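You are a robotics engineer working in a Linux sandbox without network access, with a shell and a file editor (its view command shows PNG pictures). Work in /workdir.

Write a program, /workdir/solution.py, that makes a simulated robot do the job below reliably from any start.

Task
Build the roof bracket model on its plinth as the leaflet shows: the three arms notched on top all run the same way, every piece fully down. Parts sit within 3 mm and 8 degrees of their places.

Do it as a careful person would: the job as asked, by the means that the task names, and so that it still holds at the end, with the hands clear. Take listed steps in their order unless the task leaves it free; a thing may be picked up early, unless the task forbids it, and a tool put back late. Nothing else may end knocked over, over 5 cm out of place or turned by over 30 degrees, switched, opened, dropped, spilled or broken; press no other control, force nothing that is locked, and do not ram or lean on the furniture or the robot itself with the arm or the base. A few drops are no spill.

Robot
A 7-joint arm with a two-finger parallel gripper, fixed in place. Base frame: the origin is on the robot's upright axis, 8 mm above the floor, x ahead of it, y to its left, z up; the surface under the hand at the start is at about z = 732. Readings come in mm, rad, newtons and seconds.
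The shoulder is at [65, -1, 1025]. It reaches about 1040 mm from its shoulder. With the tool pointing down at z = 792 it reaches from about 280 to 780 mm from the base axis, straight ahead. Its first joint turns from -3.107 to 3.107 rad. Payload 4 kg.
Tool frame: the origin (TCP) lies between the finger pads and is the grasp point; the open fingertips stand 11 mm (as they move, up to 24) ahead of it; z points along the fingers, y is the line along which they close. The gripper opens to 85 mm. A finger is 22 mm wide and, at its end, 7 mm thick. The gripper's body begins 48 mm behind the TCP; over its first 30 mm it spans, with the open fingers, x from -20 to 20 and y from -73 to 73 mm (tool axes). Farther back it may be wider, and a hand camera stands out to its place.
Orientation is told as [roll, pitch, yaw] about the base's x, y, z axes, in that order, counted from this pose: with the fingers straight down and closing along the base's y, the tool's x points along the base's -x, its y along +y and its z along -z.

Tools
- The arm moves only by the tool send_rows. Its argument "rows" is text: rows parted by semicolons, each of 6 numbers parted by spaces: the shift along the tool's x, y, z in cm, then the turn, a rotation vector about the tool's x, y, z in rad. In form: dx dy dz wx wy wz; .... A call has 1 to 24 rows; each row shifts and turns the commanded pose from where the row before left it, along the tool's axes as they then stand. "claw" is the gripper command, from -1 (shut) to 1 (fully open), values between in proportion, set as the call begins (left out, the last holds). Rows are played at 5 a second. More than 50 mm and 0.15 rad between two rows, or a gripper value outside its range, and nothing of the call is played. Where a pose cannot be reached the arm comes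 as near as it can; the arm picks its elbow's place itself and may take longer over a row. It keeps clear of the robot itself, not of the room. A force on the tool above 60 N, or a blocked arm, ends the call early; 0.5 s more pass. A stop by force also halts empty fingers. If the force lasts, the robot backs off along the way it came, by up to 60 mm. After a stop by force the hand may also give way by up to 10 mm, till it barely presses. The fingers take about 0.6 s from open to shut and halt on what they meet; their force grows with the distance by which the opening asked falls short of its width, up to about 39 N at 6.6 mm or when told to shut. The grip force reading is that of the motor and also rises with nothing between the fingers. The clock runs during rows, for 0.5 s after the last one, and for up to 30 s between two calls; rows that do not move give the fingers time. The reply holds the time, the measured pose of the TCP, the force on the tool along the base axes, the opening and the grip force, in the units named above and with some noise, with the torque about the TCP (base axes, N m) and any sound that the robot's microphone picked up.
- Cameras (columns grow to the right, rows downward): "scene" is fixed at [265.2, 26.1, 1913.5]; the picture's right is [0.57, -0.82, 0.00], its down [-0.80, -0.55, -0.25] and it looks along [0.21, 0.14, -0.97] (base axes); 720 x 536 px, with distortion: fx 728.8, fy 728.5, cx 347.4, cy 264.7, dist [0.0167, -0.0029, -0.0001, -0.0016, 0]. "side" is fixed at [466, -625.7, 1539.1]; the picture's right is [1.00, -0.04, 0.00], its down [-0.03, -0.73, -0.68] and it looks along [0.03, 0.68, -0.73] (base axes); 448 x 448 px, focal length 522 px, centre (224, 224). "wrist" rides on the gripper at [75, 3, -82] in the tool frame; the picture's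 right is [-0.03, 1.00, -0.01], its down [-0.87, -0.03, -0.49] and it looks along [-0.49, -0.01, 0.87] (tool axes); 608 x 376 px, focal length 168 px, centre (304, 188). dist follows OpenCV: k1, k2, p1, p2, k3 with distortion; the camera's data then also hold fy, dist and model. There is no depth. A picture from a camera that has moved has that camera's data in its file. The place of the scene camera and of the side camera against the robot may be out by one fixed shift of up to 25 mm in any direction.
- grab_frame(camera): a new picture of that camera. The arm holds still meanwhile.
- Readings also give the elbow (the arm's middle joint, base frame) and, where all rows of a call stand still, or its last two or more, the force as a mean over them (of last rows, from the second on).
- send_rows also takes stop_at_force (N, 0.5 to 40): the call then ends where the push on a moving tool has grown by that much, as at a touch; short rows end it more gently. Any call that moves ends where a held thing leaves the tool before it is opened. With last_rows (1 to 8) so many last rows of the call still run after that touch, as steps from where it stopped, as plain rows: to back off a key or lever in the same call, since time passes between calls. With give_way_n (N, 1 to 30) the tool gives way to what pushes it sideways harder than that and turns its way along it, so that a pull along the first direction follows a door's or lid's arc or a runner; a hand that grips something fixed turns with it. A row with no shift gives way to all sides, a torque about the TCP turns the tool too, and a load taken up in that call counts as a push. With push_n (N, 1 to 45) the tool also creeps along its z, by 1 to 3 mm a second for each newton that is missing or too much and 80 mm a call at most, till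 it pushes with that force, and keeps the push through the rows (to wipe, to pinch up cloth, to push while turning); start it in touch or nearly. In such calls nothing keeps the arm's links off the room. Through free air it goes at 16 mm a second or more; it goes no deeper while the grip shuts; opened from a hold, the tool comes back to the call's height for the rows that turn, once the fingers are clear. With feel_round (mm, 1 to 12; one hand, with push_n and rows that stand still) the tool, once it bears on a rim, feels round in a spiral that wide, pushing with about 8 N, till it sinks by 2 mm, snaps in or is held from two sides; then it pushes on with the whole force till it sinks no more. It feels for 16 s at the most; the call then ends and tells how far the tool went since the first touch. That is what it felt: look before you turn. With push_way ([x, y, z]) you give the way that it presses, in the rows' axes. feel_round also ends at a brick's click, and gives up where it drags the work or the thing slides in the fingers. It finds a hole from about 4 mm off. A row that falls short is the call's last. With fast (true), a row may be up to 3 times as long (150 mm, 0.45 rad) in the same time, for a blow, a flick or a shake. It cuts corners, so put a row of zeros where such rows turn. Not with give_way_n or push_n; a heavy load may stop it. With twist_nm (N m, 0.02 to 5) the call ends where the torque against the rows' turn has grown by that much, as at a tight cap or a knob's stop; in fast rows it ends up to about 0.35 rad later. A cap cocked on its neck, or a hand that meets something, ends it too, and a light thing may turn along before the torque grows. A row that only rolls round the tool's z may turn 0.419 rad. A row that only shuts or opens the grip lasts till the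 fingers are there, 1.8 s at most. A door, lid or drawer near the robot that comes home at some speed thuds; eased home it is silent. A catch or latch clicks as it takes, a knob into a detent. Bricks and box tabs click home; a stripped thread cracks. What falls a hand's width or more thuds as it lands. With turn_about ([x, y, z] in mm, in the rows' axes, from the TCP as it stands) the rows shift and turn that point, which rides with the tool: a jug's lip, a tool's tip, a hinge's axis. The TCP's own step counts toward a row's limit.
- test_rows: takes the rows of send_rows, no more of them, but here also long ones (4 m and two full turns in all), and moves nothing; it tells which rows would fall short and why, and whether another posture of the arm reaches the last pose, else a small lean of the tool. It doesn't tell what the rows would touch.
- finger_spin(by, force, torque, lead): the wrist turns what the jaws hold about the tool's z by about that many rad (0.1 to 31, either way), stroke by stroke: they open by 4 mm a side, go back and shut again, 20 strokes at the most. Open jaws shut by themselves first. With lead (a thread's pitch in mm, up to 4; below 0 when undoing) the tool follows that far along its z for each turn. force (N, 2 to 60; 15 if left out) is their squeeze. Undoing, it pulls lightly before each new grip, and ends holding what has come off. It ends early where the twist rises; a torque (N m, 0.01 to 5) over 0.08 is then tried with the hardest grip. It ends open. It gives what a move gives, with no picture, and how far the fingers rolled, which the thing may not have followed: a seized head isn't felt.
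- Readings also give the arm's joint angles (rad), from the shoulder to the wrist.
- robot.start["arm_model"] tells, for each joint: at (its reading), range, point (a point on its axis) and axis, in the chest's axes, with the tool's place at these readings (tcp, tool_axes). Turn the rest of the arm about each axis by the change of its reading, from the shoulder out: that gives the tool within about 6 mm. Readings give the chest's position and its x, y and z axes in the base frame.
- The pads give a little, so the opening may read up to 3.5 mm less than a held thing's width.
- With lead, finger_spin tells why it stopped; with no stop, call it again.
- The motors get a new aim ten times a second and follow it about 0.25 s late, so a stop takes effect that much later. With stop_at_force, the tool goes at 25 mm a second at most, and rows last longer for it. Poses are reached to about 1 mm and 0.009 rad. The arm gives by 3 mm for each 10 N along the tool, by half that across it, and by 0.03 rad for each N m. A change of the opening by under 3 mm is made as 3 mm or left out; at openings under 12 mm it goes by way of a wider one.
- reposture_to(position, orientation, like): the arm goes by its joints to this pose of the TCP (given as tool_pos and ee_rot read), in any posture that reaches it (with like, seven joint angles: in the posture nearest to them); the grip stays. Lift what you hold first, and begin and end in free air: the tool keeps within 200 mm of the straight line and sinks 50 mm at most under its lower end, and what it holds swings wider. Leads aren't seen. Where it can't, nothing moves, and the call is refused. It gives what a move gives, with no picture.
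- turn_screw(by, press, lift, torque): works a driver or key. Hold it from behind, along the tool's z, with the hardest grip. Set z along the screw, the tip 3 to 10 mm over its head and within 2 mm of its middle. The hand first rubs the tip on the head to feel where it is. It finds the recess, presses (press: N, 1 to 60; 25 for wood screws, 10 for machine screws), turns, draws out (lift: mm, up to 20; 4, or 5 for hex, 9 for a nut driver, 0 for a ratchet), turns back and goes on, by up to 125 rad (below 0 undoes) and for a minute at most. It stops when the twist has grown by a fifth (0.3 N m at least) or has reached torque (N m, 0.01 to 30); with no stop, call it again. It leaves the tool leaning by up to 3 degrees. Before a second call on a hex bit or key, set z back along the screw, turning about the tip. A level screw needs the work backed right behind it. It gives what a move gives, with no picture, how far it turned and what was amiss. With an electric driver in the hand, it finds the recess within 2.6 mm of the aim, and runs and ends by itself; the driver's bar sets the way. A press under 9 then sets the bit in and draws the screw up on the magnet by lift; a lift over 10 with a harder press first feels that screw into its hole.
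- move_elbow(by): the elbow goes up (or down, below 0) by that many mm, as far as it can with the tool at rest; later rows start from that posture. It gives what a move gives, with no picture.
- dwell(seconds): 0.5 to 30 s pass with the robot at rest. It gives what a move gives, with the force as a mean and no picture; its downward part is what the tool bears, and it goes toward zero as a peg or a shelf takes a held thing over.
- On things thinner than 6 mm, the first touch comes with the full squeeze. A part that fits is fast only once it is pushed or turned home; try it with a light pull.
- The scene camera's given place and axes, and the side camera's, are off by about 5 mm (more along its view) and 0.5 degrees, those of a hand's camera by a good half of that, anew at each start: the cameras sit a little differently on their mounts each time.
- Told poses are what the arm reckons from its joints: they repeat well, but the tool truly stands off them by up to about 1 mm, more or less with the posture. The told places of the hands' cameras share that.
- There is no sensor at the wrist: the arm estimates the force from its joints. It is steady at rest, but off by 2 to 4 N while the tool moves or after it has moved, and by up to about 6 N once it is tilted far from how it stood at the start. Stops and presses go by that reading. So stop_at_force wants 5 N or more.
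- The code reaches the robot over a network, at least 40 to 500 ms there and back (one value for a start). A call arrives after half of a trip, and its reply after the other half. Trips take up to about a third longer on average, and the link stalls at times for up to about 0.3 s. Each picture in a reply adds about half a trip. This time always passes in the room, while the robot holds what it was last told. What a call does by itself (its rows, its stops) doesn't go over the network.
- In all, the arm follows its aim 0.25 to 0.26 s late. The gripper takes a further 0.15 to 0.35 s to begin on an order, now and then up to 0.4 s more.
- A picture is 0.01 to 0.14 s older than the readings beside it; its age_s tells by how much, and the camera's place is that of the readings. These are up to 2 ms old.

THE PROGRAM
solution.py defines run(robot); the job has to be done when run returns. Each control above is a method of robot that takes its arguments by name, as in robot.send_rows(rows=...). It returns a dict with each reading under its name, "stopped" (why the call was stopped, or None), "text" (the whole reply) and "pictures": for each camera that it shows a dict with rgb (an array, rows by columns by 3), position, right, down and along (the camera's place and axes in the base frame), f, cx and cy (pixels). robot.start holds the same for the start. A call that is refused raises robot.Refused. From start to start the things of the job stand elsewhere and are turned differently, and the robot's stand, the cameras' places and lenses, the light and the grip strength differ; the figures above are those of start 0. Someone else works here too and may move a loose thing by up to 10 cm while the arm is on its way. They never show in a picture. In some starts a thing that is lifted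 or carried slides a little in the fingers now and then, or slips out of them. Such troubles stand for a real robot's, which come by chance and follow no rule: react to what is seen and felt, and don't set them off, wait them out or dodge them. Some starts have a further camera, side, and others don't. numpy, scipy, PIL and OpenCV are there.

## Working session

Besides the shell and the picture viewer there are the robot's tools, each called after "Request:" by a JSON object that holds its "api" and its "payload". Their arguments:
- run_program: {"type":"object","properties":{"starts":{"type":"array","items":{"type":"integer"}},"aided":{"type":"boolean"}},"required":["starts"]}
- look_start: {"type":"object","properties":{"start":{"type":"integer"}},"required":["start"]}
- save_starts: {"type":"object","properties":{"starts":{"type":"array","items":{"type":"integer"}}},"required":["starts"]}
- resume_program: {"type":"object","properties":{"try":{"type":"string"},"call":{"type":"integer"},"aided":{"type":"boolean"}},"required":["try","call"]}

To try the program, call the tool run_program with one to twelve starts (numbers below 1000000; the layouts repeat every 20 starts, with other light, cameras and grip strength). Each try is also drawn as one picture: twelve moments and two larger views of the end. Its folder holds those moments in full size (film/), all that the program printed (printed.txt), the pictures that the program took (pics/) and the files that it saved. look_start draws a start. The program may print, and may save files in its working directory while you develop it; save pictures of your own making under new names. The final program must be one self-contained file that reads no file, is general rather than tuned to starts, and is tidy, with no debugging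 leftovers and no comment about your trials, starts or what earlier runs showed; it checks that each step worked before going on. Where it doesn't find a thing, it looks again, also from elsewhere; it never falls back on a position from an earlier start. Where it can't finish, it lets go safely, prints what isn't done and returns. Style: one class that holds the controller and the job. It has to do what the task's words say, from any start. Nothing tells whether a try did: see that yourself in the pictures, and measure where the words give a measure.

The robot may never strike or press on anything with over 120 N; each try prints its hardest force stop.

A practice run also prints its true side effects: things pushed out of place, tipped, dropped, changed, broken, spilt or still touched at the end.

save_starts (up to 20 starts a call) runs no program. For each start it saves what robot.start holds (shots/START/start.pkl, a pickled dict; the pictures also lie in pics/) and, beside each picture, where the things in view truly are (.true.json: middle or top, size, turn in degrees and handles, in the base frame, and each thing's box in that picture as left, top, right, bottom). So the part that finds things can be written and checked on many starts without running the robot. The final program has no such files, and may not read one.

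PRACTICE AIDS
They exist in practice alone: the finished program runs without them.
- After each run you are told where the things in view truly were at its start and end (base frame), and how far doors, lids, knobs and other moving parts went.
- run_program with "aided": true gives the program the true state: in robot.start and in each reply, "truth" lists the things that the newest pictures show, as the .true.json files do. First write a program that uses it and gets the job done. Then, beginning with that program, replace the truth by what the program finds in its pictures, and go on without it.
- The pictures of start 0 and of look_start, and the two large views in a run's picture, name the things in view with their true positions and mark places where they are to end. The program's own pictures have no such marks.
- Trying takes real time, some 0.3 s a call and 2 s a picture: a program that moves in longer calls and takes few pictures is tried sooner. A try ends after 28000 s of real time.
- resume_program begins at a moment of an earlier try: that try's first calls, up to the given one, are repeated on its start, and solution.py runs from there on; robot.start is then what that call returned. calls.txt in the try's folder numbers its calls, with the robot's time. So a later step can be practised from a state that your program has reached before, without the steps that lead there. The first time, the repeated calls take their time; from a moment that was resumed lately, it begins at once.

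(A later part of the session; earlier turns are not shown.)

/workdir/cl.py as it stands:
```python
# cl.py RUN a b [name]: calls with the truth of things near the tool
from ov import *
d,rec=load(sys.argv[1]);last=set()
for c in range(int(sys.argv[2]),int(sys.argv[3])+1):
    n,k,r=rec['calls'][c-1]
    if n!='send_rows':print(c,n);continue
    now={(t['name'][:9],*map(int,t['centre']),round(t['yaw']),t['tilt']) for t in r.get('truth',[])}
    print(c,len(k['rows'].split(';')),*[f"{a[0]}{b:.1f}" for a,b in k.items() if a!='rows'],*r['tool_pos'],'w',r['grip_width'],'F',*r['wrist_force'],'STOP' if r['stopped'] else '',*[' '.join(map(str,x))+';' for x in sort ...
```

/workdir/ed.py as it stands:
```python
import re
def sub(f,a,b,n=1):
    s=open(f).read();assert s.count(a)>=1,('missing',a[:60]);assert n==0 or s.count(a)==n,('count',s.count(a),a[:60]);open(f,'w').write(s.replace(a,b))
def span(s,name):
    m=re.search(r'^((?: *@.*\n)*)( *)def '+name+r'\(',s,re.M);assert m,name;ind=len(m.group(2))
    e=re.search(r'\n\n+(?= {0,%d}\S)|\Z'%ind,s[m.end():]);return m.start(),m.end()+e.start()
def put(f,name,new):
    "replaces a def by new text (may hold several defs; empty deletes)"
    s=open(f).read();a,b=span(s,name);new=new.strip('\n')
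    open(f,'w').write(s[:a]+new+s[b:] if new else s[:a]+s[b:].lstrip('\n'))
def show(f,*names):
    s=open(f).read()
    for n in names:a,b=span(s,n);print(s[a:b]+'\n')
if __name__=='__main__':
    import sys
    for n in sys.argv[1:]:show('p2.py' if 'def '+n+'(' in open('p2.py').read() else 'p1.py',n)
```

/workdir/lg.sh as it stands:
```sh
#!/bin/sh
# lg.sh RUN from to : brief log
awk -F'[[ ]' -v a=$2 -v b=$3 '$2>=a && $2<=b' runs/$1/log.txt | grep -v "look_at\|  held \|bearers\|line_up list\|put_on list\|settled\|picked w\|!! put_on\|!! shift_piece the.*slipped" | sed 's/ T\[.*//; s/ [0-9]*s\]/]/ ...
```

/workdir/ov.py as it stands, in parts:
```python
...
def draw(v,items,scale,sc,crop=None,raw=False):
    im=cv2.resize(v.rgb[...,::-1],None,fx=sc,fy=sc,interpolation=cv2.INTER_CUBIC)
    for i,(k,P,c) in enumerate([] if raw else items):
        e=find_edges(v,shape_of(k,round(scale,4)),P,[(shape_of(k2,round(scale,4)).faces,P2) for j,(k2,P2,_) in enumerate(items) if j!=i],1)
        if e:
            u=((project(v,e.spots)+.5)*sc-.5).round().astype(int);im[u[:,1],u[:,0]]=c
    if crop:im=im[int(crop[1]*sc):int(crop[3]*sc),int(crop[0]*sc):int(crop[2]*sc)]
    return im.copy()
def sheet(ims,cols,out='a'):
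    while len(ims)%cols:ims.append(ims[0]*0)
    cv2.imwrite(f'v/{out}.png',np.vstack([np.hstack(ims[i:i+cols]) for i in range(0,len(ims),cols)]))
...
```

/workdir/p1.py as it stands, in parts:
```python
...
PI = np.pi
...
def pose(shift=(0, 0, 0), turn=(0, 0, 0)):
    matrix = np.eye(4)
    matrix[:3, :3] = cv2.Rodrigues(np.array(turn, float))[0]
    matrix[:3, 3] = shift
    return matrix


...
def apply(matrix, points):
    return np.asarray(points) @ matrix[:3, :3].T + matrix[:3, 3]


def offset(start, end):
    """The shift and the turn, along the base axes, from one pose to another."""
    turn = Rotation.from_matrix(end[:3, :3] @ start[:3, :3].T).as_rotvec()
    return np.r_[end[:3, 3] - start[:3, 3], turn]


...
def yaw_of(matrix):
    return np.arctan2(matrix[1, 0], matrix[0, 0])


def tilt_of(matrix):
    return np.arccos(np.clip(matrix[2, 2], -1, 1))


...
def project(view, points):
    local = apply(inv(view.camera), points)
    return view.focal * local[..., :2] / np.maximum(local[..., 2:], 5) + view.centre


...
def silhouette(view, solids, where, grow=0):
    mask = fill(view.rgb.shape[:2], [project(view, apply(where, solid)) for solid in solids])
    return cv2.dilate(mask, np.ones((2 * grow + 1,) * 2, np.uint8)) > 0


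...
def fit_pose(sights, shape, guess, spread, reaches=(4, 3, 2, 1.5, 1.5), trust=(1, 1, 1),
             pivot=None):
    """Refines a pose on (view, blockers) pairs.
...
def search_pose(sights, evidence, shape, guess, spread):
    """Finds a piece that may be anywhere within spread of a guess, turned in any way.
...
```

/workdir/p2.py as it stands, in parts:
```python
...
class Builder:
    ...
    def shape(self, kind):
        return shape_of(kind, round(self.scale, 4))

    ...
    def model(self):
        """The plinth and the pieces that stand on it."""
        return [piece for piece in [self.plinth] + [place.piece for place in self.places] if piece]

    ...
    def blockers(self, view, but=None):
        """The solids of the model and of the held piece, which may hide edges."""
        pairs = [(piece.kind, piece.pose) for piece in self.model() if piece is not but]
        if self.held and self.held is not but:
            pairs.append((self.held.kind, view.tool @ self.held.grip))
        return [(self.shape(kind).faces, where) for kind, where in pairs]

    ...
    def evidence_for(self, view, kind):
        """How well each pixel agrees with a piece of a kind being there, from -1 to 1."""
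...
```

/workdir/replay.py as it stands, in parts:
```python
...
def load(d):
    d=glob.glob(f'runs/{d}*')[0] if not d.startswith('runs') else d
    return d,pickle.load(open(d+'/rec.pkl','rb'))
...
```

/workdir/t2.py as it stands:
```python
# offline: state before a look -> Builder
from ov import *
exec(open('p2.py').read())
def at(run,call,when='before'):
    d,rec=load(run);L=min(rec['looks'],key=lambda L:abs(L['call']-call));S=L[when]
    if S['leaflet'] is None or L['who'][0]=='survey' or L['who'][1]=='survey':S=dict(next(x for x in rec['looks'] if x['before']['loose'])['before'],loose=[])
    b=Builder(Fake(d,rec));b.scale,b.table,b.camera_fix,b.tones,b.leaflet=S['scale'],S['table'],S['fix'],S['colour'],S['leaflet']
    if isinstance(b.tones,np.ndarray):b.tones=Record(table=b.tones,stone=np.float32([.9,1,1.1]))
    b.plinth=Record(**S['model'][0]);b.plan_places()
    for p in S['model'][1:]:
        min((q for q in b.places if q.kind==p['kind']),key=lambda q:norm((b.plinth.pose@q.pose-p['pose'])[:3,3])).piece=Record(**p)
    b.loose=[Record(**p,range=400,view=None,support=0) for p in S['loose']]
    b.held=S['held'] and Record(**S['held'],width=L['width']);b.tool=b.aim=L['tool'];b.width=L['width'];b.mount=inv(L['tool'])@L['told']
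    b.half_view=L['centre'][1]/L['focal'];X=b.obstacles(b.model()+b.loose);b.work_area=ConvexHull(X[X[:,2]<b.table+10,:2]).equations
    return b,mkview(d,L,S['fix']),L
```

```bash
cd /workdir && ./lg.sh 028_start43 540 660 130 30; python3 cl.py 028_start43 560 574; ./lg.sh 028_start47 0 2000 120 200 | grep -v "inspected\|home True\|at release\|entered" | head -70
```

```text
[551]  home True block push 0.8
[551]  at release [-0.57 86.91 192.86 | 0.06 -0.10 -90.27]
[555]  inspected [1.45 0.81 -0.06 | 0.00 0.00 -0.45] nominal z 188.37
[555] pick lower beam(366.8,1.0,749.4 y100.9 t0.0) lower beam(359.5,39.2,791.5 y100.9 t172.0)
[566]  STOP stopped in row 4: the held thing left the tool; the commanded pose is  [359.1, 38.6, 842.0] [-1.3, 1.4, -0.1]
[566]  !! pick the lower beam slipped out of the fingers
[566] check_model
[573]  twist -0.21 -0.17
[573] search
[579] check_model
[586]  twist -0.17 -0.12
[586] check_model
[595]  twist -0.12 -0.22
[597] search
[613] check_model
[623]  twist -0.22 -0.13
[628] search
[639] check_model
[645]  twist -0.13 -0.27
[650] search
560 6 s12.0 358.6 42.9 823.3 w 39.6 F -1.2 0.1 2.6 
561 6 s9.0 359.6 38.8 798.3 w 39.6 F -1.6 -0.1 2.4 
562 grab_frame
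563 6 s9.0 359.3 38.4 791.4 w 39.6 F -0.6 0.6 1.3 
564 1 c-0.7 359.4 38.4 791.5 w 21.6 F -0.4 0.7 1.6 
565 4 360.0 38.3 806.6 w 21.6 F -1.3 0.0 0.3  lower roo 367 0 779 101 0;
566 4 359.1 38.6 842.0 w 12.9 F -1.3 1.4 -0.1 STOP
567 18 537.4 1.3 1083.8 w 12.9 F -1.7 0.6 -0.1 
568 grab_frame
569 24 542.4 47.6 1083.5 w 12.9 F -1.5 0.2 0.8 
570 1 542.1 47.7 1084.1 w 12.9 F -1.8 0.1 1.0 
571 grab_frame
572 15 518.6 20.2 1084.1 w 12.9 F 0.6 0.8 0.7 
573 grab_frame
574 8 357.3 34.3 982.7 w 12.9 F 0.1 -0.7 0.4 
[0] survey
[26]  cal 1 (590.6,253.6,724.6 y44.8 t0.0) scale 1.1 fix [0.00 0.00 0.00 | -0.04 0.08 0.03]
[26]  cal 8 (589.7,249.8,741.6 y44.9 t0.0) scale 1.05 fix [0.46 1.86 1.66 | 0.00 0.13 -0.13]
[43]  cal 15 (589.4,249.5,741.6 y44.9 t0.0) scale 1.05 fix [-1.10 1.29 1.49 | -0.11 0.23 -0.06]
[43]   upper beam(497.1,-50.1,741.5 y126.0 t0.0) sup 0.86 rng 369 T?
[43]   block(564.9,-221.1,741.6 y142.9 t0.0) sup 0.93 rng 380
[43]   column(301.7,163.7,741.7 y36.8 t0.0) sup 0.93 rng 487
[43]   lower long(629.5,-32.7,741.6 y0.6 t0.0) sup 0.9 rng 386
[43]   cap(800.9,-41.6,741.6 y7.5 t0.0) sup 0.85 rng 439
[43]   block(747.6,-228.4,741.6 y37.8 t0.0) sup 0.86 rng 430
[43]   upper long(539.8,93.1,741.8 y174.0 t0.0) sup 0.83 rng 206
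[43]   lower short(701.5,83.3,741.6 y129.6 t0.0) sup 0.86 rng 350
[43]   block(459.7,210.4,741.7 y157.8 t0.0) sup 0.87 rng 256
[43]   block(744.3,120.0,741.6 y30.1 t0.0) sup 0.94 rng 280
[43]   block(188.9,312.7,741.6 y161.4 t0.0) sup 0.83 rng 469
[43]   lower beam(305.8,311.0,741.7 y110.8 t0.1) sup 0.77 rng 345
[43]   block(633.6,512.7,741.6 y105.7 t0.0) sup 0.82 rng 445
[43]   block(517.4,385.1,741.6 y99.3 t0.0) sup 0.87 rng 223
[43]   block(432.7,366.5,741.6 y40.5 t0.0) sup 0.88 rng 283
[43]   upper short(270.1,605.9,741.6 y161.1 t0.0) sup 0.9 rng 395
[43] pick column(301.7,163.7,741.7 y36.8 t0.0) column(301.7,163.7,787.0 y36.8 t180.0)
[66]  STOP stopped in row 11: the force on the tool changed by as much as was ask [589.8, 249.0, 820.7] [0.5, 0.4, 3.0]
[70] pick cap(800.9,-41.6,741.6 y7.5 t0.0) cap(804.3,-41.2,771.1 y7.5 t172.0)
[93]  STOP stopped in row 11: the force on the tool changed by as much as was ask [592.4, 251.0, 863.7] [0.9, 0.9, 2.1]
[97] pick lower short(701.5,83.3,741.6 y129.6 t0.0) lower short(684.0,104.4,782.2 y-50.4 t180.0)
[124] pick upper short(270.1,605.9,741.6 y161.1 t0.0) upper short(244.2,614.7,782.3 y-18.9 t180.0)
[127] not picked
[127] pick upper short(302.4,660.0,741.5 y159.3 t0.0) upper short(328.0,650.4,782.2 y159.3 t180.0)
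[156] pick block(459.7,210.4,741.7 y157.8 t0.0) block(459.7,210.4,771.9 y157.8 t180.0)
[185] pick block(517.4,385.1,741.6 y99.3 t0.0) block(517.3,385.1,771.8 y99.3 t180.0)
[211] pick block(432.5,367.0,741.7 y40.5 t0.0) block(432.5,367.0,771.9 y40.5 t180.0)
[237] pick block(745.0,118.8,741.6 y30.0 t0.0) block(745.0,118.8,771.8 y30.0 t180.0)
[269] pick lower long(630.5,-32.2,742.0 y0.9 t0.1) lower long(657.9,-31.8,782.7 y0.9 t179.9)
[296] pick upper long(539.8,93.1,741.8 y174.0 t0.0) upper long(567.0,90.3,782.4 y-6.0 t180.0)
[329] shift_piece block(632.7,512.3,741.6 y105.9 t0.0)
[329]  pick block(632.7,512.3,741.6 y105.9 t0.0) block(613.4,510.4,779.6 y-164.1 t134.7)
[333]  not picked
[333] search
[339] shift_piece block(633.8,512.3,741.5 y105.6 t0.0)
[339]  pick block(633.8,512.3,741.5 y105.6 t0.0) block(614.5,510.5,779.5 y-164.4 t134.7)
[343]  not picked
[343] search
[349] shift_piece block(634.0,512.6,741.5 y105.6 t0.0)
[349]  pick block(634.0,512.6,741.5 y105.6 t0.0) block(614.7,510.8,779.5 y-164.4 t134.7)
[353]  not picked
[353] search
[360] shift_piece block(633.7,512.7,741.6 y105.7 t0.0)
[360]  pick block(633.7,512.7,741.6 y105.7 t0.0) block(614.4,510.8,779.6 y-164.3 t134.7)
[363]  not picked
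[363] search
[371] shift_piece block(633.5,512.4,741.5 y105.8 t0.0)
[371]  pick block(633.5,512.4,741.5 y105.8 t0.0) block(614.2,510.5,779.5 y-164.2 t134.7)
[375]  not picked
[375] search
[381] shift_piece block(634.0,512.2,741.5 y105.7 t0.0)
[381]  pick block(634.0,512.2,741.5 y105.7 t0.0) block(609.0,513.5,773.6 y15.7 t132.5)
[394]   !! pick the block sits askew in the fingers
[394]  !! shift_piece the block sits askew in the fingers
[394] check_model
[401]  twist 0.0 0.14
[401] set_down
[404]  STOP stopped in row 12: the force on the tool changed by as much as was ask [518.4, 476.1, 771.5] [1.6, -0.6, 6.6
[409] pick block(538.6,458.7,741.6 y53.7 t0.0) block(538.6,458.7,771.8 y53.7 t180.0)
[439] pick block(189.1,312.6,741.7 y160.9 t0.0) block(189.1,312.6,771.9 y-19.1 t180.0)
[469] pick block(564.9,-221.1,741.6 y142.9 t0.0) block(564.9,-221.1,771.8 y-37.1 t180.0)
[504] pick block(746.4,-229.3,741.6 y38.0 t0.0) block(744.6,-230.7,772.8 y38.0 t172.0)
[532] pick lower beam(307.6,308.7,741.6 y110.7 t0.1) lower beam(294.9,342.2,782.2 y110.7 t180.0)
[563] pick upper beam(497.8,-52.1,741.8 y125.8 t0.0) upper beam(518.7,-81.1,782.5 y-54.2 t180.0)
[603] END cpu 46.68 looks 155
```

```bash
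cd /workdir && python3 cl.py 028_start47 329 335; python3 cl.py 028_start47 381 394; python3 ov.py 028_start47 2 1 332 335 384 394 && cp v/a.png v/b.png; sed -n '/^\[573/,/^\[580/p' runs/028_start43/log.txt | cut -c1-150; python3 cl.py 028_start43 574 582;  python3 ov.py 028_start43 2 1 575 577 579 599
```

```text
329 grab_frame
330 1 c0.2 608.0 230.0 998.5 w 51.5 F 0.7 1.1 1.7 
331 24 602.7 396.1 951.3 w 51.5 F 0.6 -0.7 2.1 
332 19 574.5 503.5 831.5 w 51.5 F 2.1 0.3 3.0 
333 grab_frame
334 24 611.2 446.0 849.9 w 51.5 F 0.0 0.4 2.6 
335 grab_frame
381 grab_frame
382 1 c0.2 580.3 525.2 859.2 w 51.5 F 1.1 0.4 1.8 
383 16 553.1 518.6 808.2 w 51.5 F 3.0 1.2 3.3 
384 move_elbow
385 2 553.0 518.2 809.3 w 51.5 F 2.1 0.8 1.2 
386 grab_frame
387 6 s12.0 584.8 516.4 794.3 w 51.5 F 0.5 2.3 3.0 
388 6 s9.0 604.3 514.4 777.7 w 51.5 F 1.4 0.8 1.9 
389 grab_frame
390 6 s9.0 608.4 514.5 773.4 w 51.5 F 0.9 -0.7 2.4 
391 1 c-0.4 608.3 514.7 773.8 w 35.2 F 0.8 -0.6 3.0  small bea 636 516 753 103 2;
392 4 608.8 514.2 788.6 w 35.2 F 2.3 0.8 0.3  small bea 637 516 768 103 2;
393 4 608.9 514.4 823.8 w 35.2 F 0.8 -0.2 0.2  small bea 637 516 803 103 2;
394 grab_frame
[573 941s]  twist -0.21 -0.17
[573 941s] search
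[573 941s]  look_at [359.1  38.6 769.5] 190 list0
[575 949s]  look_at [359.1  38.6 769.5] 190 list1
[577 952s]  look_at [359.1  38.6 769.5] 190 list2
[579 958s] look_at [399.8  28.2 764.4]
[579 958s]  !! look_at there is no clear way for the hand
[579 958s] check_model
[579 958s]  look_at [541.   25.4 949.7] 220 list0
[581 966s]  look_at [541.   25.4 949.7] 220 list1
[583 970s]  look_at [541.   25.4 949.7] 220 list2
[586 977s]  twist -0.17 -0.12
[586 977s] look_at [399.8  28.2 764.4]
[586 977s]  !! look_at there is no clear way for the hand
[586 977s] check_model
[586 977s]  look_at [541.   25.4 950.1] 220 list0
[588 989s]  look_at [541.   25.4 950.1] 220 list1
[590 993s]  look_at [541.   25.4 950.1] 220 list2
[595 1004s]  twist -0.12 -0.22
[595 1004s] look_at [399.8  28.2 764.4]
[597 1014s] search
[613 1045s] look_at [403.4  17.5 764.3]
[613 1045s]  !! look_at there is no clear way for the hand
[613 1045s] check_model
[613 1045s]  look_at [541.   25.4 950.4] 220 list0
[617 1055s]  look_at [541.   25.4 950.4] 220 list1
[621 1062s]  look_at [541.   25.4 950.4] 220 list2
[623 1065s]  twist -0.22 -0.13
[623 1065s] look_at [403.4  17.5 764.3]
[625 1075s] look_at [ 804.6 -294.7  764.3]
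[628 1084s] search
[639 1102s] look_at [403.1  17.3 764.3]
[639 1102s]  !! look_at there is no clear way for the hand
[639 1102s] check_model
[639 1102s]  look_at [541.   25.4 950.4] 220 list0
[641 1112s]  look_at [541.   25.4 950.4] 220 list1
[643 1115s]  look_at [541.   25.4 950.4] 220 list2
[645 1120s]  twist -0.13 -0.27
[645 1120s] look_at [403.1  17.3 764.3]
[647 1130s] look_at [ 804.1 -294.6  764.3]
[650 1140s] search
[661 1158s] look_at [403.3  17.4 764.3]
[661 1158s]  !! look_at there is no clear way for the hand
[661 1158s] check_model
[661 1158s]  look_at [541.   25.4 950.4] 220 list0
[663 1169s]  look_at [541.   25.4 950.4] 220 list1
[665 1174s]  look_at [541.   25.4 950.4] 220 list2
[668 1181s]  twist -0.27 -0.23
[668 1181s] look_at [403.3  17.4 764.3]
[670 1189s] look_at [ 804.5 -294.8  764.3]
[673 1197s] search
[684 1215s] look_at [403.   17.3 764.3]
[684 1215s]  !! look_at there is no clear way for the hand
[684 1215s] check_model
[684 1215s]  look_at [541.   25.4 950.6] 220 list0
[686 1226s]  look_at [541.   25.4 950.6] 220 list1
[688 1231s]  look_at [541.   25.4 950.6] 220 list2
[691 1239s]  twist -0.23 -0.18
[691 1239s] look_at [403.   17.3 764.3]
[693 1246s] look_at [ 804.6 -294.5  764.3]
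[696 1254s] search
[707 1273s] look_at [403.4  17.6 764.3]
[710 1286s] look_at [ 804.5 -294.6  764.3]
[714 1300s] END cpu 141.19 looks 204
574 8 357.3 34.3 982.7 w 12.9 F 0.1 -0.7 0.4 
575 grab_frame
576 11 355.5 38.9 982.8 w 12.9 F -1.0 0.5 0.3 
577 grab_frame
578 20 362.4 34.1 982.8 w 12.9 F -1.2 0.0 1.9 
579 grab_frame
580 16 519.9 33.8 1084.3 w 12.9 F -0.6 -1.2 1.1 
581 grab_frame
582 11 541.8 47.6 1084.2 w 12.9 F -1.1 0.5 2.4 
```

View /workdir/v/b.png

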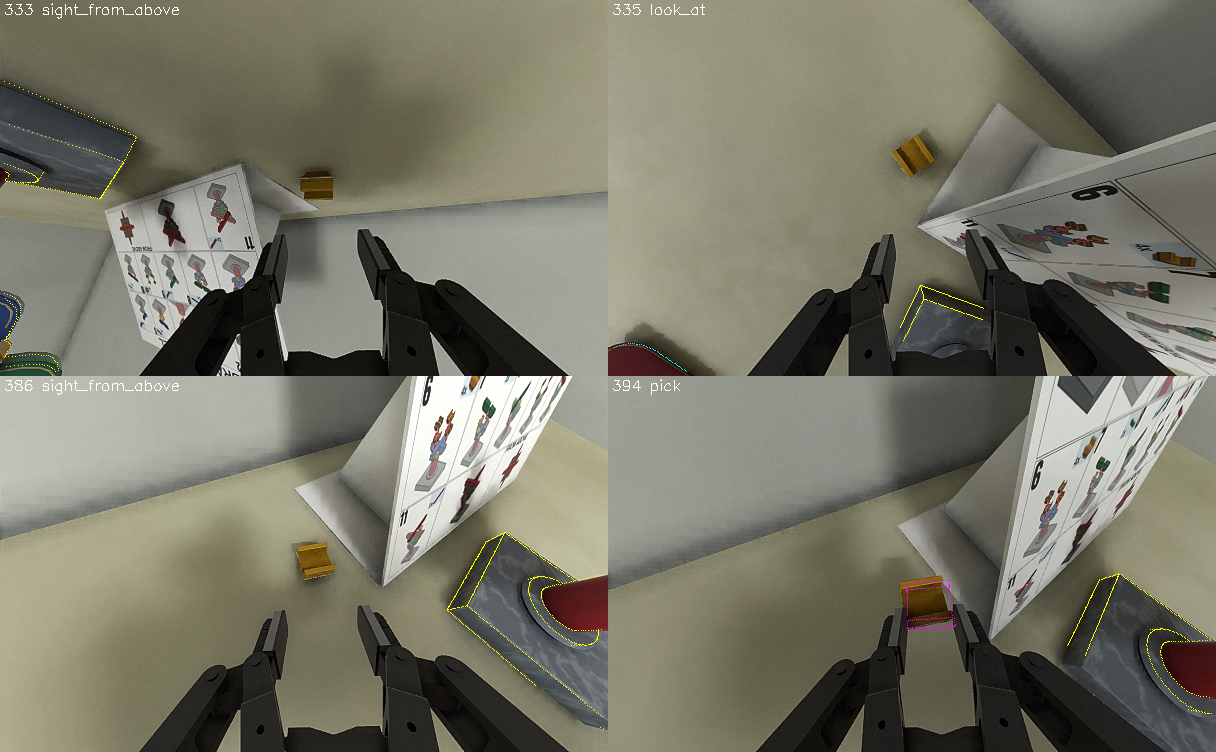

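View /workdir/v/a.png

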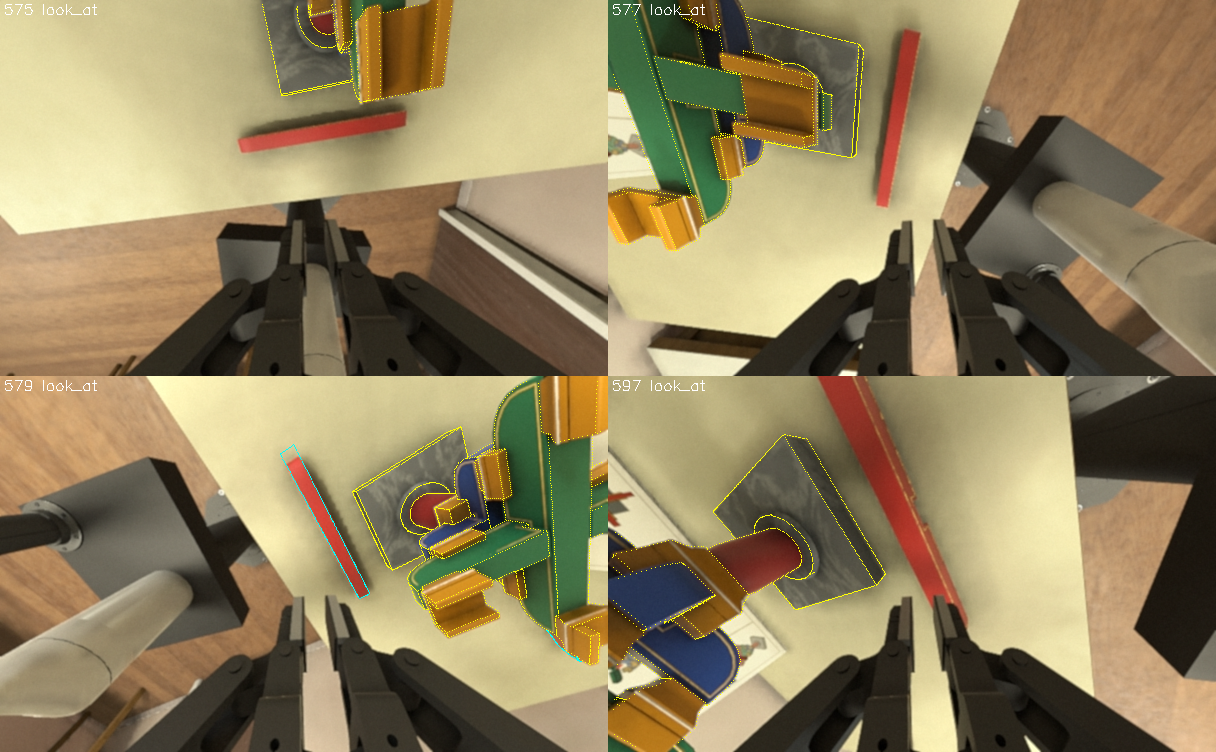

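```bash
cd /workdir && cat > t32.py <<'E'
from t2 import *
d,rec=load('028_start43')
pv=lambda M:f"({M[0,3]:.1f},{M[1,3]:.1f},{M[2,3]:.1f} y{np.degrees(yaw_of(M)):.1f} t{np.degrees(tilt_of(M)):.1f})"
for L in rec['looks']:
    if 566<L['call']<630:print(L['call'],L['who'][-1],[p['kind']+pv(p['pose']) for p in L['after']['loose']],[(t['name'][:9],t['centre'],t['yaw'],t['tilt']) for t in L['truth'] if 'roof' in t['name']])
E
python3 t32.py | cut -c1-220 | head -22; python3 ed.py resting_turns resting_pose match_outline search_pose fit_pose
```

```text
568 look_at ['upper beam(804.6,-295.0,749.1 y121.8 t0.1)'] [('lower roo', [367.0, 0.0, 779.0], 101.0, 0)]
571 look_at ['upper beam(804.6,-295.0,749.1 y121.8 t0.1)'] [('lower roo', [367.0, 0.0, 779.0], 101.0, 0)]
573 look_at ['upper beam(804.6,-295.0,749.1 y121.8 t0.1)'] [('lower roo', [367.0, 0.0, 779.0], 101.0, 0)]
575 look_at ['upper beam(804.6,-295.0,749.1 y121.8 t0.1)'] [('lower roo', [367.0, 0.0, 779.0], 101.0, 0)]
577 look_at ['upper beam(804.6,-295.0,749.1 y121.8 t0.1)'] [('lower roo', [367.0, 0.0, 779.0], 101.0, 0)]
579 look_at ['upper beam(804.6,-295.0,749.1 y121.8 t0.1)', 'upper beam(399.8,28.2,749.5 y103.5 t0.0)'] [('lower roo', [367.0, 0.0, 779.0], 101.0, 0)]
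581 look_at ['upper beam(804.6,-295.0,749.1 y121.8 t0.1)', 'upper beam(399.8,28.2,749.5 y103.5 t0.0)'] [('lower roo', [367.0, 0.0, 779.0], 101.0, 0)]
583 look_at ['upper beam(804.6,-295.0,749.1 y121.8 t0.1)', 'upper beam(399.8,28.2,749.5 y103.5 t0.0)'] [('lower roo', [367.0, 0.0, 779.0], 101.0, 0)]
586 look_at ['upper beam(804.6,-295.0,749.1 y121.8 t0.1)', 'upper beam(399.8,28.2,749.5 y103.5 t0.0)'] [('lower roo', [367.0, 0.0, 779.0], 101.0, 0)]
588 look_at ['upper beam(804.6,-295.0,749.1 y121.8 t0.1)', 'upper beam(399.8,28.2,749.5 y103.5 t0.0)'] [('lower roo', [367.0, 0.0, 779.0], 101.0, 0)]
590 look_at ['upper beam(804.6,-295.0,749.1 y121.8 t0.1)', 'upper beam(399.8,28.2,749.5 y103.5 t0.0)'] [('lower roo', [367.0, 0.0, 779.0], 101.0, 0)]
595 look_at ['upper beam(804.6,-295.0,749.1 y121.8 t0.1)', 'upper beam(399.8,28.2,749.5 y103.5 t0.0)'] [('lower roo', [367.0, 0.0, 779.0], 101.0, 0)]
597 look_at [] [('lower roo', [367.0, 0.0, 779.0], 101.0, 0)]
603 sweep [] [('lower roo', [367.0, 0.0, 779.0], 101.0, 0)]
605 sweep ['upper beam(399.6,27.6,749.5 y102.9 t0.0)'] [('lower roo', [367.0, 0.0, 779.0], 101.0, 0)]
607 sweep ['upper beam(401.9,24.0,749.5 y103.6 t0.0)'] [('lower roo', [367.0, 0.0, 779.0], 101.0, 0)]
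609 sweep ['upper beam(403.4,17.5,749.5 y103.7 t0.0)'] [('lower roo', [367.0, 0.0, 779.0], 101.0, 0)]
611 sweep ['upper beam(403.4,17.5,749.5 y103.7 t0.0)'] [('lower roo', [367.0, 0.0, 779.0], 101.0, 0)]
613 sweep ['upper beam(403.4,17.5,749.5 y103.7 t0.0)', 'upper beam(804.6,-294.7,749.5 y121.9 t0.0)'] [('lower roo', [367.0, 0.0, 779.0], 101.0, 0)]
617 look_at ['upper beam(403.4,17.5,749.5 y103.7 t0.0)', 'upper beam(804.6,-294.7,749.5 y121.9 t0.0)'] [('lower roo', [367.0, 0.0, 779.0], 101.0, 0)]
621 look_at ['upper beam(403.4,17.5,749.5 y103.7 t0.0)', 'upper beam(804.6,-294.7,749.5 y121.9 t0.0)'] [('lower roo', [367.0, 0.0, 779.0], 101.0, 0)]
623 look_at ['upper beam(403.4,17.5,749.5 y103.7 t0.0)', 'upper beam(804.6,-294.7,749.5 y121.9 t0.0)'] [('lower roo', [367.0, 0.0, 779.0], 101.0, 0)]
def resting_turns(kind):
    """The ways in which a piece can lie on the table, upright first."""
    rolls = {"column": [PI / 2], "cap": [1.08, PI / 2, PI], "block": [1.08, PI / 2, PI],
             "short": [PI / 2], "long": [PI / 2], "beam": [PI / 2, PI]}[family(kind)]
    pitches = [1.08, PI / 2] if kind == "block" else []
    return [(0, 0, 0)] + [(a, 0, 0) for a in rolls] + [(0, a, 0) for a in pitches]

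def resting_pose(shape, turn, yaw, spot):
    """The pose of a piece that lies so turned with its middle over a spot of the table."""
    matrix = spin(yaw) @ pose(turn=turn)
    return moved(matrix, spot - np.r_[apply(matrix, shape.middle)[:2], lowest(shape, matrix)])

def match_outline(view, evidence, shape, guesses, reach):
    """Slides each guessed pose over the table to where it covers the most evidence."""
    cell, eye = max(1.0, shape.radius / 45), view.camera[:3, 3]
    middle = apply(guesses[0], shape.middle)
    half, slack = int(1.5 * shape.radius / cell), int(reach / cell)
    steps = np.arange(-half - slack, half + slack + 1) * cell
    level = middle + np.stack(np.meshgrid(steps, steps, [0]), -1)[:, :, 0]
    ground = sample(evidence, project(view, level))
    results = []
    for guess in guesses:
        rays = [apply(guess, solid) - eye for solid in shape.solids]
        flat = [eye + ray * (middle[2] - eye[2]) / ray[:, 2:] - middle for ray in rays]
        template = fill((2 * half + 1,) * 2, [points[:, :2] / cell + half for points in flat])
        scores = cv2.matchTemplate(ground, template.astype(np.float32), cv2.TM_CCORR)
        _, score, _, spot = cv2.minMaxLoc(scores)
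        shift = np.r_[(np.array(spot) - slack) * cell, 0]
        results.append(Record(pose=moved(guess, shift), fill=score / template.sum(),
                              cover=score * (cell / (eye[2] - middle[2])) ** 2))
    return results

def search_pose(sights, evidence, shape, guess, spread):
    """Finds a piece that may be anywhere within spread of a guess, turned in any way.

    Scattered poses climb towards the evidence of the views; their edges then decide.
    """
    random, spread = np.random.default_rng(0), np.array(spread, float)
    centre = guess @ pose(shape.middle)
    points = 0.96 * (random.choice(shape.edges[:, 0], 120) - shape.middle)

    def rate(states, blur):
        turns = Rotation.from_rotvec(states[:, 3:]).as_matrix() @ centre[:3, :3]
        clouds = points @ turns.transpose(0, 2, 1) + centre[:3, 3] + states[:, None, :3]
        total = 0
        for (view, _), image in zip(sights, evidence):
            pixels = project(view, clouds)
            u, v = (pixels - pixels.mean(1, keepdims=True)).T
            extent = abs((u * u).mean(0) * (v * v).mean(0) - (u * v).mean(0) ** 2) ** 0.25
            total += extent * sample(cv2.GaussianBlur(image, (0, 0), blur), pixels).mean(1)
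        return total

    states = random.uniform(-1, 1, (12000, 6)) * spread
    states = states[np.argsort(-rate(states, 5))[:48]]
    stride = np.minimum(spread / 2, (12, 12, 12, 0.3, 0.3, 0.3))
    for size in 0.85 ** np.arange(16):
        trials = states + size * stride * random.normal(size=(40, *states.shape))
        trials = np.concatenate([[states], np.clip(trials[1:], -spread, spread)])
        best = rate(trials.reshape(-1, 6), 0.7 + 3 * size).reshape(40, -1).argmax(0)
        states = trials[best, np.arange(len(states))]
    starts = [moved(centre, state[:3], state[3:]) @ pose(-shape.middle) for state in states]
    fits = [fit_pose(sights, shape, start, stride, (4, 3, 2)) for start in starts]
    fits = [fit_pose(sights, shape, fit.pose, stride)
            for fit in sorted(fits, key=lambda fit: -fit.score)[:8]]
    return max(fits, key=lambda fit: fit.score)


def fit_pose(sights, shape, guess, spread, reaches=(4, 3, 2, 1.5, 1.5), trust=(1, 1, 1),
             pivot=None):
    """Refines a pose on (view, blockers) pairs.

    spread tells how far it may shift along each axis and turn about its middle or a pivot,
    trust how much the edges that face along each axis count. The result holds the share of
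    the edges that the pictures bear out, in which an arm's few crosswise edges count for
    more, and a score to compare guesses.
    """
    centre = pose(shape.middle if pivot is None else apply(inv(guess), pivot))
    start = now = guess @ centre
    for reach in reaches:
        found = [find_edges(view, shape, now @ inv(centre), blockers, reach)
                 for view, blockers in sights]
        found = [edges for edges in found if edges]
        if not found:
            return Record(pose=guess, support=0.0, score=0.0, seen=0.0)
        edges = Record(**{name: np.concatenate([vars(each)[name] for each in found])
                          for name in vars(found[0])})
        facing = edges.slopes / norm(edges.slopes, axis=1, keepdims=True)
        slopes = np.c_[edges.slopes, np.cross(edges.spots - now[:3, 3], edges.slopes)]
        step = robust_step(slopes, edges.miss, edges.weight * (facing ** 2 @ trust),
                           np.array(spread), offset(start, now), reach)
        now = moved(now, step[:3], step[3:])
    seen, crosswise = edges.share.sum(), edges.share * (facing @ now[:3, 0]) ** 2
    support = (0.65 * edges.share @ edges.support / seen
               + 0.35 * (crosswise @ edges.support + 0.8) / (crosswise.sum() + 2))
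    return Record(pose=now @ inv(centre), support=support, seen=seen,
                  score=(edges.share + crosswise) @ (edges.support - 0.35))
```

```bash
cd /workdir && cat > t33.py <<'E'
from t2 import *
b,view,L=at('028_start47',394,'after')
h=b.held;sh=b.shape('block');print(np.round(h.grip,2))
v=Record(**vars(view)|dict(camera=inv(view.tool)@view.camera,tool=pose()))
ev=b.evidence_for(view,'block')
f=search_pose([(v,[])],[ev],sh,h.grip,(10,10,10,.2,.2,.2));print(f.support,np.round(offset(h.grip,f.pose),2))
f2=fit_pose([(v,[])],sh,h.grip,(1.5,.5,1.5,.003,.015,.005),(4,3,2,2),(1,.1,1));print(f2.support,np.round(offset(h.grip,f2.pose),2))
sheet([draw(v,[('block',P,(255,0,255))],b.scale,5,(270,180,370,270)) for P in (h.grip,f.pose)],2)
E
python3 t33.py; python3 ed.py shape_of solids_of 2>/dev/null | head -70; grep -n "^def \|^[A-Z_]* = " p1.py | cut -c1-90
```

```text
[[-0.   -0.7   0.71 -6.39]
 [-1.    0.    0.   -0.05]
 [-0.   -0.71 -0.7  40.38]
 [ 0.    0.    0.    1.  ]]
0.8638873667420504 [ 1.18 -5.1   1.05  0.21 -0.05 -0.  ]
0.2771182274941498 [ 1.79  0.01  1.02  0.   -0.   -0.  ]
@lru_cache(maxsize=64)
def shape_of(kind, scale):
    """A piece's solids, bounds and edges, without the seams where its solids join."""
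    solids = [solid * scale for solid in solids_of(kind)]
    faces = [faces_of(solid) for solid in solids]
    edges = []
    for own, solid in zip(faces, solids):
        rows = edge_samples(solid)
        out = rows[:, 2] + rows[:, 3]
        out /= norm(out, axis=1, keepdims=True)
        side = np.cross(rows[:, 1] / norm(rows[:, 1], axis=1, keepdims=True), out)
        free = np.ones(len(rows), bool)
        for angle, other in product(np.linspace(-2, 2, 6), faces):
            if other is not own:
                probe = rows[:, 0] + 0.3 * (np.cos(angle) * out + np.sin(angle) * side)
                free &= outside(other, probe) > 0
        edges.append(np.concatenate([rows, out[:, None]], axis=1)[free])
    corners, edges = np.vstack(solids), np.vstack(edges)
    low, high = corners.min(0), corners.max(0)
    skin = np.vstack([box_skin(part.min(0), part.max(0), 7)
                      for part in (solids if kind == "plinth" else [corners])])
    grid = box(*(np.arange(a + 2, b, 3) for a, b in zip(low, high)))
    core = grid[np.min([outside(own, grid) for own in faces], axis=0) < -1]
    return Record(solids=solids, faces=faces, edges=edges, skin=skin, core=core, corners=corners,
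                  low=low, high=high, middle=(low + high) / 2, radius=norm(high - low) / 2)

def solids_of(kind):
    """A piece as convex solids, each given by its corners."""
    if kind == "plinth":
        return [squares((70, 0), (70, 22.7)), rings((34.1, 22.7), (34.1, 31.8)),
                squares((6.9, 31.8), (6.9, 41))]
    if kind == "column":
        return [rings((22, 0), (22, 42), (21, 48), (19.5, 54.9)),
                squares((6.9, 54.9), (6.9, 64))]
    if kind == "cap":
        return [squares((20, 0), (22.3, 6.5)), squares((22.3, 6.5), (27, 13), (27, 19.9))] + [
            box((10.7 * a, 26.8 * a), (10.7 * b, 26.8 * b), (19.9, 31.7))
            for a, b in product((-1, 1), repeat=2)]
    if kind == "block":
        return [squares((11.5, 0), (12.7, 4.5)), squares((12.7, 4.5), (16, 8.5), (16, 13))] + [
            box((-15.7, 15.7), (10.7 * a, 15.8 * a), (13, 21.5)) for a in (-1, 1)]
    half, sides, top = HALF_LENGTH[family(kind)], (-9.85, 9.85), 27.7
    curve = [(0, 17), (2.5, 10.5), (8, 4.8), (16, 1.7), (26, 0)]
    outline = [(10.9, 0), (10.9, top), (half, top)] + [(half - x, z) for x, z in curve]
    solids = [np.array([(a * x, y, z) for x, z in outline for y in sides]) for a in (-1, 1)]
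    solids.append(box((-10.9, 10.9), sides, (0, 13.5) if "lower" in kind else (14.3, top)))
    if family(kind) in PEG_AT:
        solids += [rings((3, top), (3, 33.8), (1.7, 35), sides=12, x=a * PEG_AT[family(kind)])
                   for a in (-1, 1)]
    return solids

19:PI = np.pi
20:UP = np.array([0.0, 0.0, 1.0])
21:TABLE_GUESS = 735.0
22:FULL_OPEN = 85.0
27:COLOUR = {"plinth": STONE, "column": RED, "cap": ORANGE, "block": ORANGE,
30:HALF_LENGTH = {"short": 62.0, "long": 94.0, "beam": 124.0}
31:PEG_AT = {"short": 48.0, "long": 80.0}
32:SEAT = {"plinth": 32.0, "column": 55.0, "cap": 20.0, "block": 13.0,
34:SINK = {"column": 10.0, "cap": 10.0, "block": 7.0, "short": 12.0, "long": 8.5, "beam": 
37:SHEET = np.array([420.0, 297.0])
38:SHEET_LEAN = 0.58
39:DRAWINGS = [(u, v) for u in (.12, .31, .5, .69, .88) for v in (.44, .72)] + [
41:BLANKS = [(u, v) for u in (.215, .405, .595, .785) for v in (.4, .68)] + [
47:def pose(shift=(0, 0, 0), turn=(0, 0, 0)):
54:def spin(angle):
58:def apply(matrix, points):
62:def offset(start, end):
68:def moved(matrix, shift=(0, 0, 0), turn=(0, 0, 0)):
75:def wrap(angle, period=2 * PI):
79:def yaw_of(matrix):
83:def tilt_of(matrix):
87:def heading(angle):
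91:def apart(a, b):
98:def family(kind):
102:def is_bar(kind):
106:def hues_of(kind):
111:def symmetry(kind):
116:def box(xs, ys, zs):
120:def squares(*levels):
124:def rings(*levels, sides=32, x=0):
129:def solids_of(kind):
155:def faces_of(solid):
159:def outside(faces, points):
164:def edge_samples(solid):
178:def box_skin(low, high, spacing):
185:def shape_of(kind, scale):
211:def largest_shift(shape, start, end):
215:def resting_turns(kind):
223:def lowest(shape, where):
227:def resting_pose(shape, turn, yaw, spot):
233:def tip_ahead(width):
238:def hand_boxes(width, margin=0.0):
252:def hand_shape(width):
264:def box_distance(points, low, high):
268:def sheet_points(shares):
276:def project(view, points):
281:def onto_level(view, pixels, height):
289:def in_picture(view, pixels, border=3):
293:def sample(image, pixels, method=cv2.INTER_LINEAR):
298:def shadowed(solids_faces, points, eye):
310:def fill(size, outlines):
318:def silhouette(view, solids, where, grow=0):
323:def hand_mask(view):
333:def contrast_of(rgb):
340:def hue_and_strength(image):
347:def ramp(values, none, full):
351:def colour_maps(view, tones):
368:def surrounded(mask, background, share):
376:def match_outline(view, evidence, shape, guesses, reach):
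397:def find_edges(view, shape, where, blockers, reach):
443:def robust_step(slopes, miss, weight, spread, drift, reach):
453:def fit_pose(sights, shape, guess, spread, reaches=(4, 3, 2, 1.5, 1.5), trust=(1, 1, 1
484:def search_pose(sights, evidence, shape, guess, spread):
```

View /workdir/v/a.png

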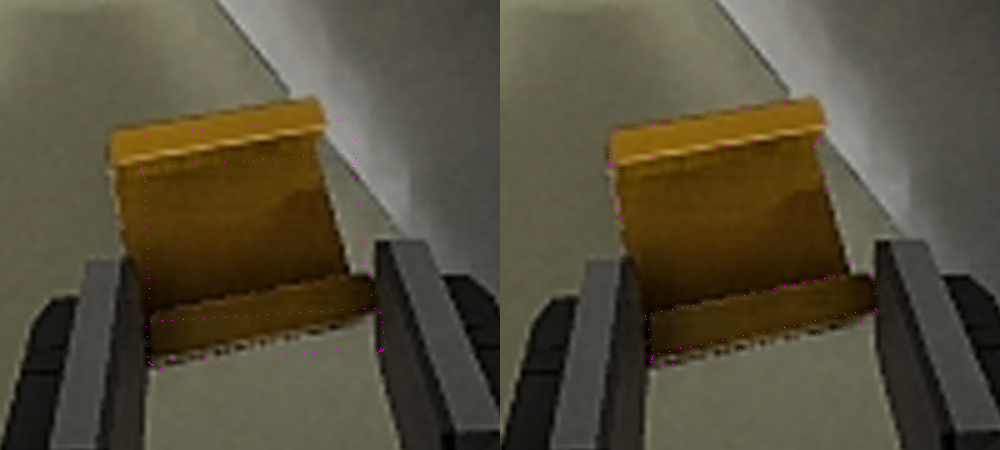

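```bash
cd /workdir && cp p1.py p1_028.py && cp p2.py p2_028.py && cat > t34.py <<'E'
from t2 import *
views=[]
for c in (535,537,539):
    b,view,L=at('028_start48',c,'after');views.append(view)
print([ (p.kind,np.round(p.pose[:3,3])) for p in b.loose], len(b.model()))
kind='block';spot=np.array([353,435,916.])
shape, evidence = b.shape(kind), [b.evidence_for(view, kind) for view in views]
for spread in (70,15):
  fit = search_pose([(view, b.blockers(view)) for view in views], evidence, shape, pose(spot - shape.middle), (spread, spread, spread/2, PI, PI, PI))
  print(fit.support,fit.seen,fit.score,apply(fit.pose,shape.middle),np.degrees(tilt_of(fit.pose)),[(im[silhouette(v, shape.solids, fit.pose)] > 0.5).mean() for v,im in zip(views,evidence)])
ims=[]
for v,e in zip(views,evidence):
    u=project(v,spot[None])[0].astype(int);c=(u[0]-70,u[1]-60,u[0]+70,u[1]+60)
    ims.append(draw(v,[('block',fit.pose,(255,0,255))],b.scale,2.5,c))
for v,e in zip(views,evidence):
    u=project(v,spot[None])[0].astype(int);c=(u[0]-70,u[1]-60,u[0]+70,u[1]+60)
    ims.append(draw(Record(rgb=np.uint8(127+127*e)[...,None].repeat(3,2)),[],1,2.5,c))
sheet(ims,3)
E
python3 t34.py
```

```text
[('lower beam', array([800., 164., 741.])), ('upper beam', array([230., 353., 740.])), ('block', array([ 99., 645., 741.]))] 13
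0.5008015114247311 305.15770559257874 61.418656958860794 [356.49692653 426.31526423 918.35859003] 45.177429021110335 [np.float64(0.2847682119205298), np.float64(0.6186915887850467), np.float64(0.8304383788254756)]
0.7651471277633055 329.43130536464423 183.74883753365904 [357.56822128 426.10400009 919.51273169] 25.429598824295443 [np.float64(0.23773584905660378), np.float64(0.5802364864864865), np.float64(0.7681818181818182)]
```

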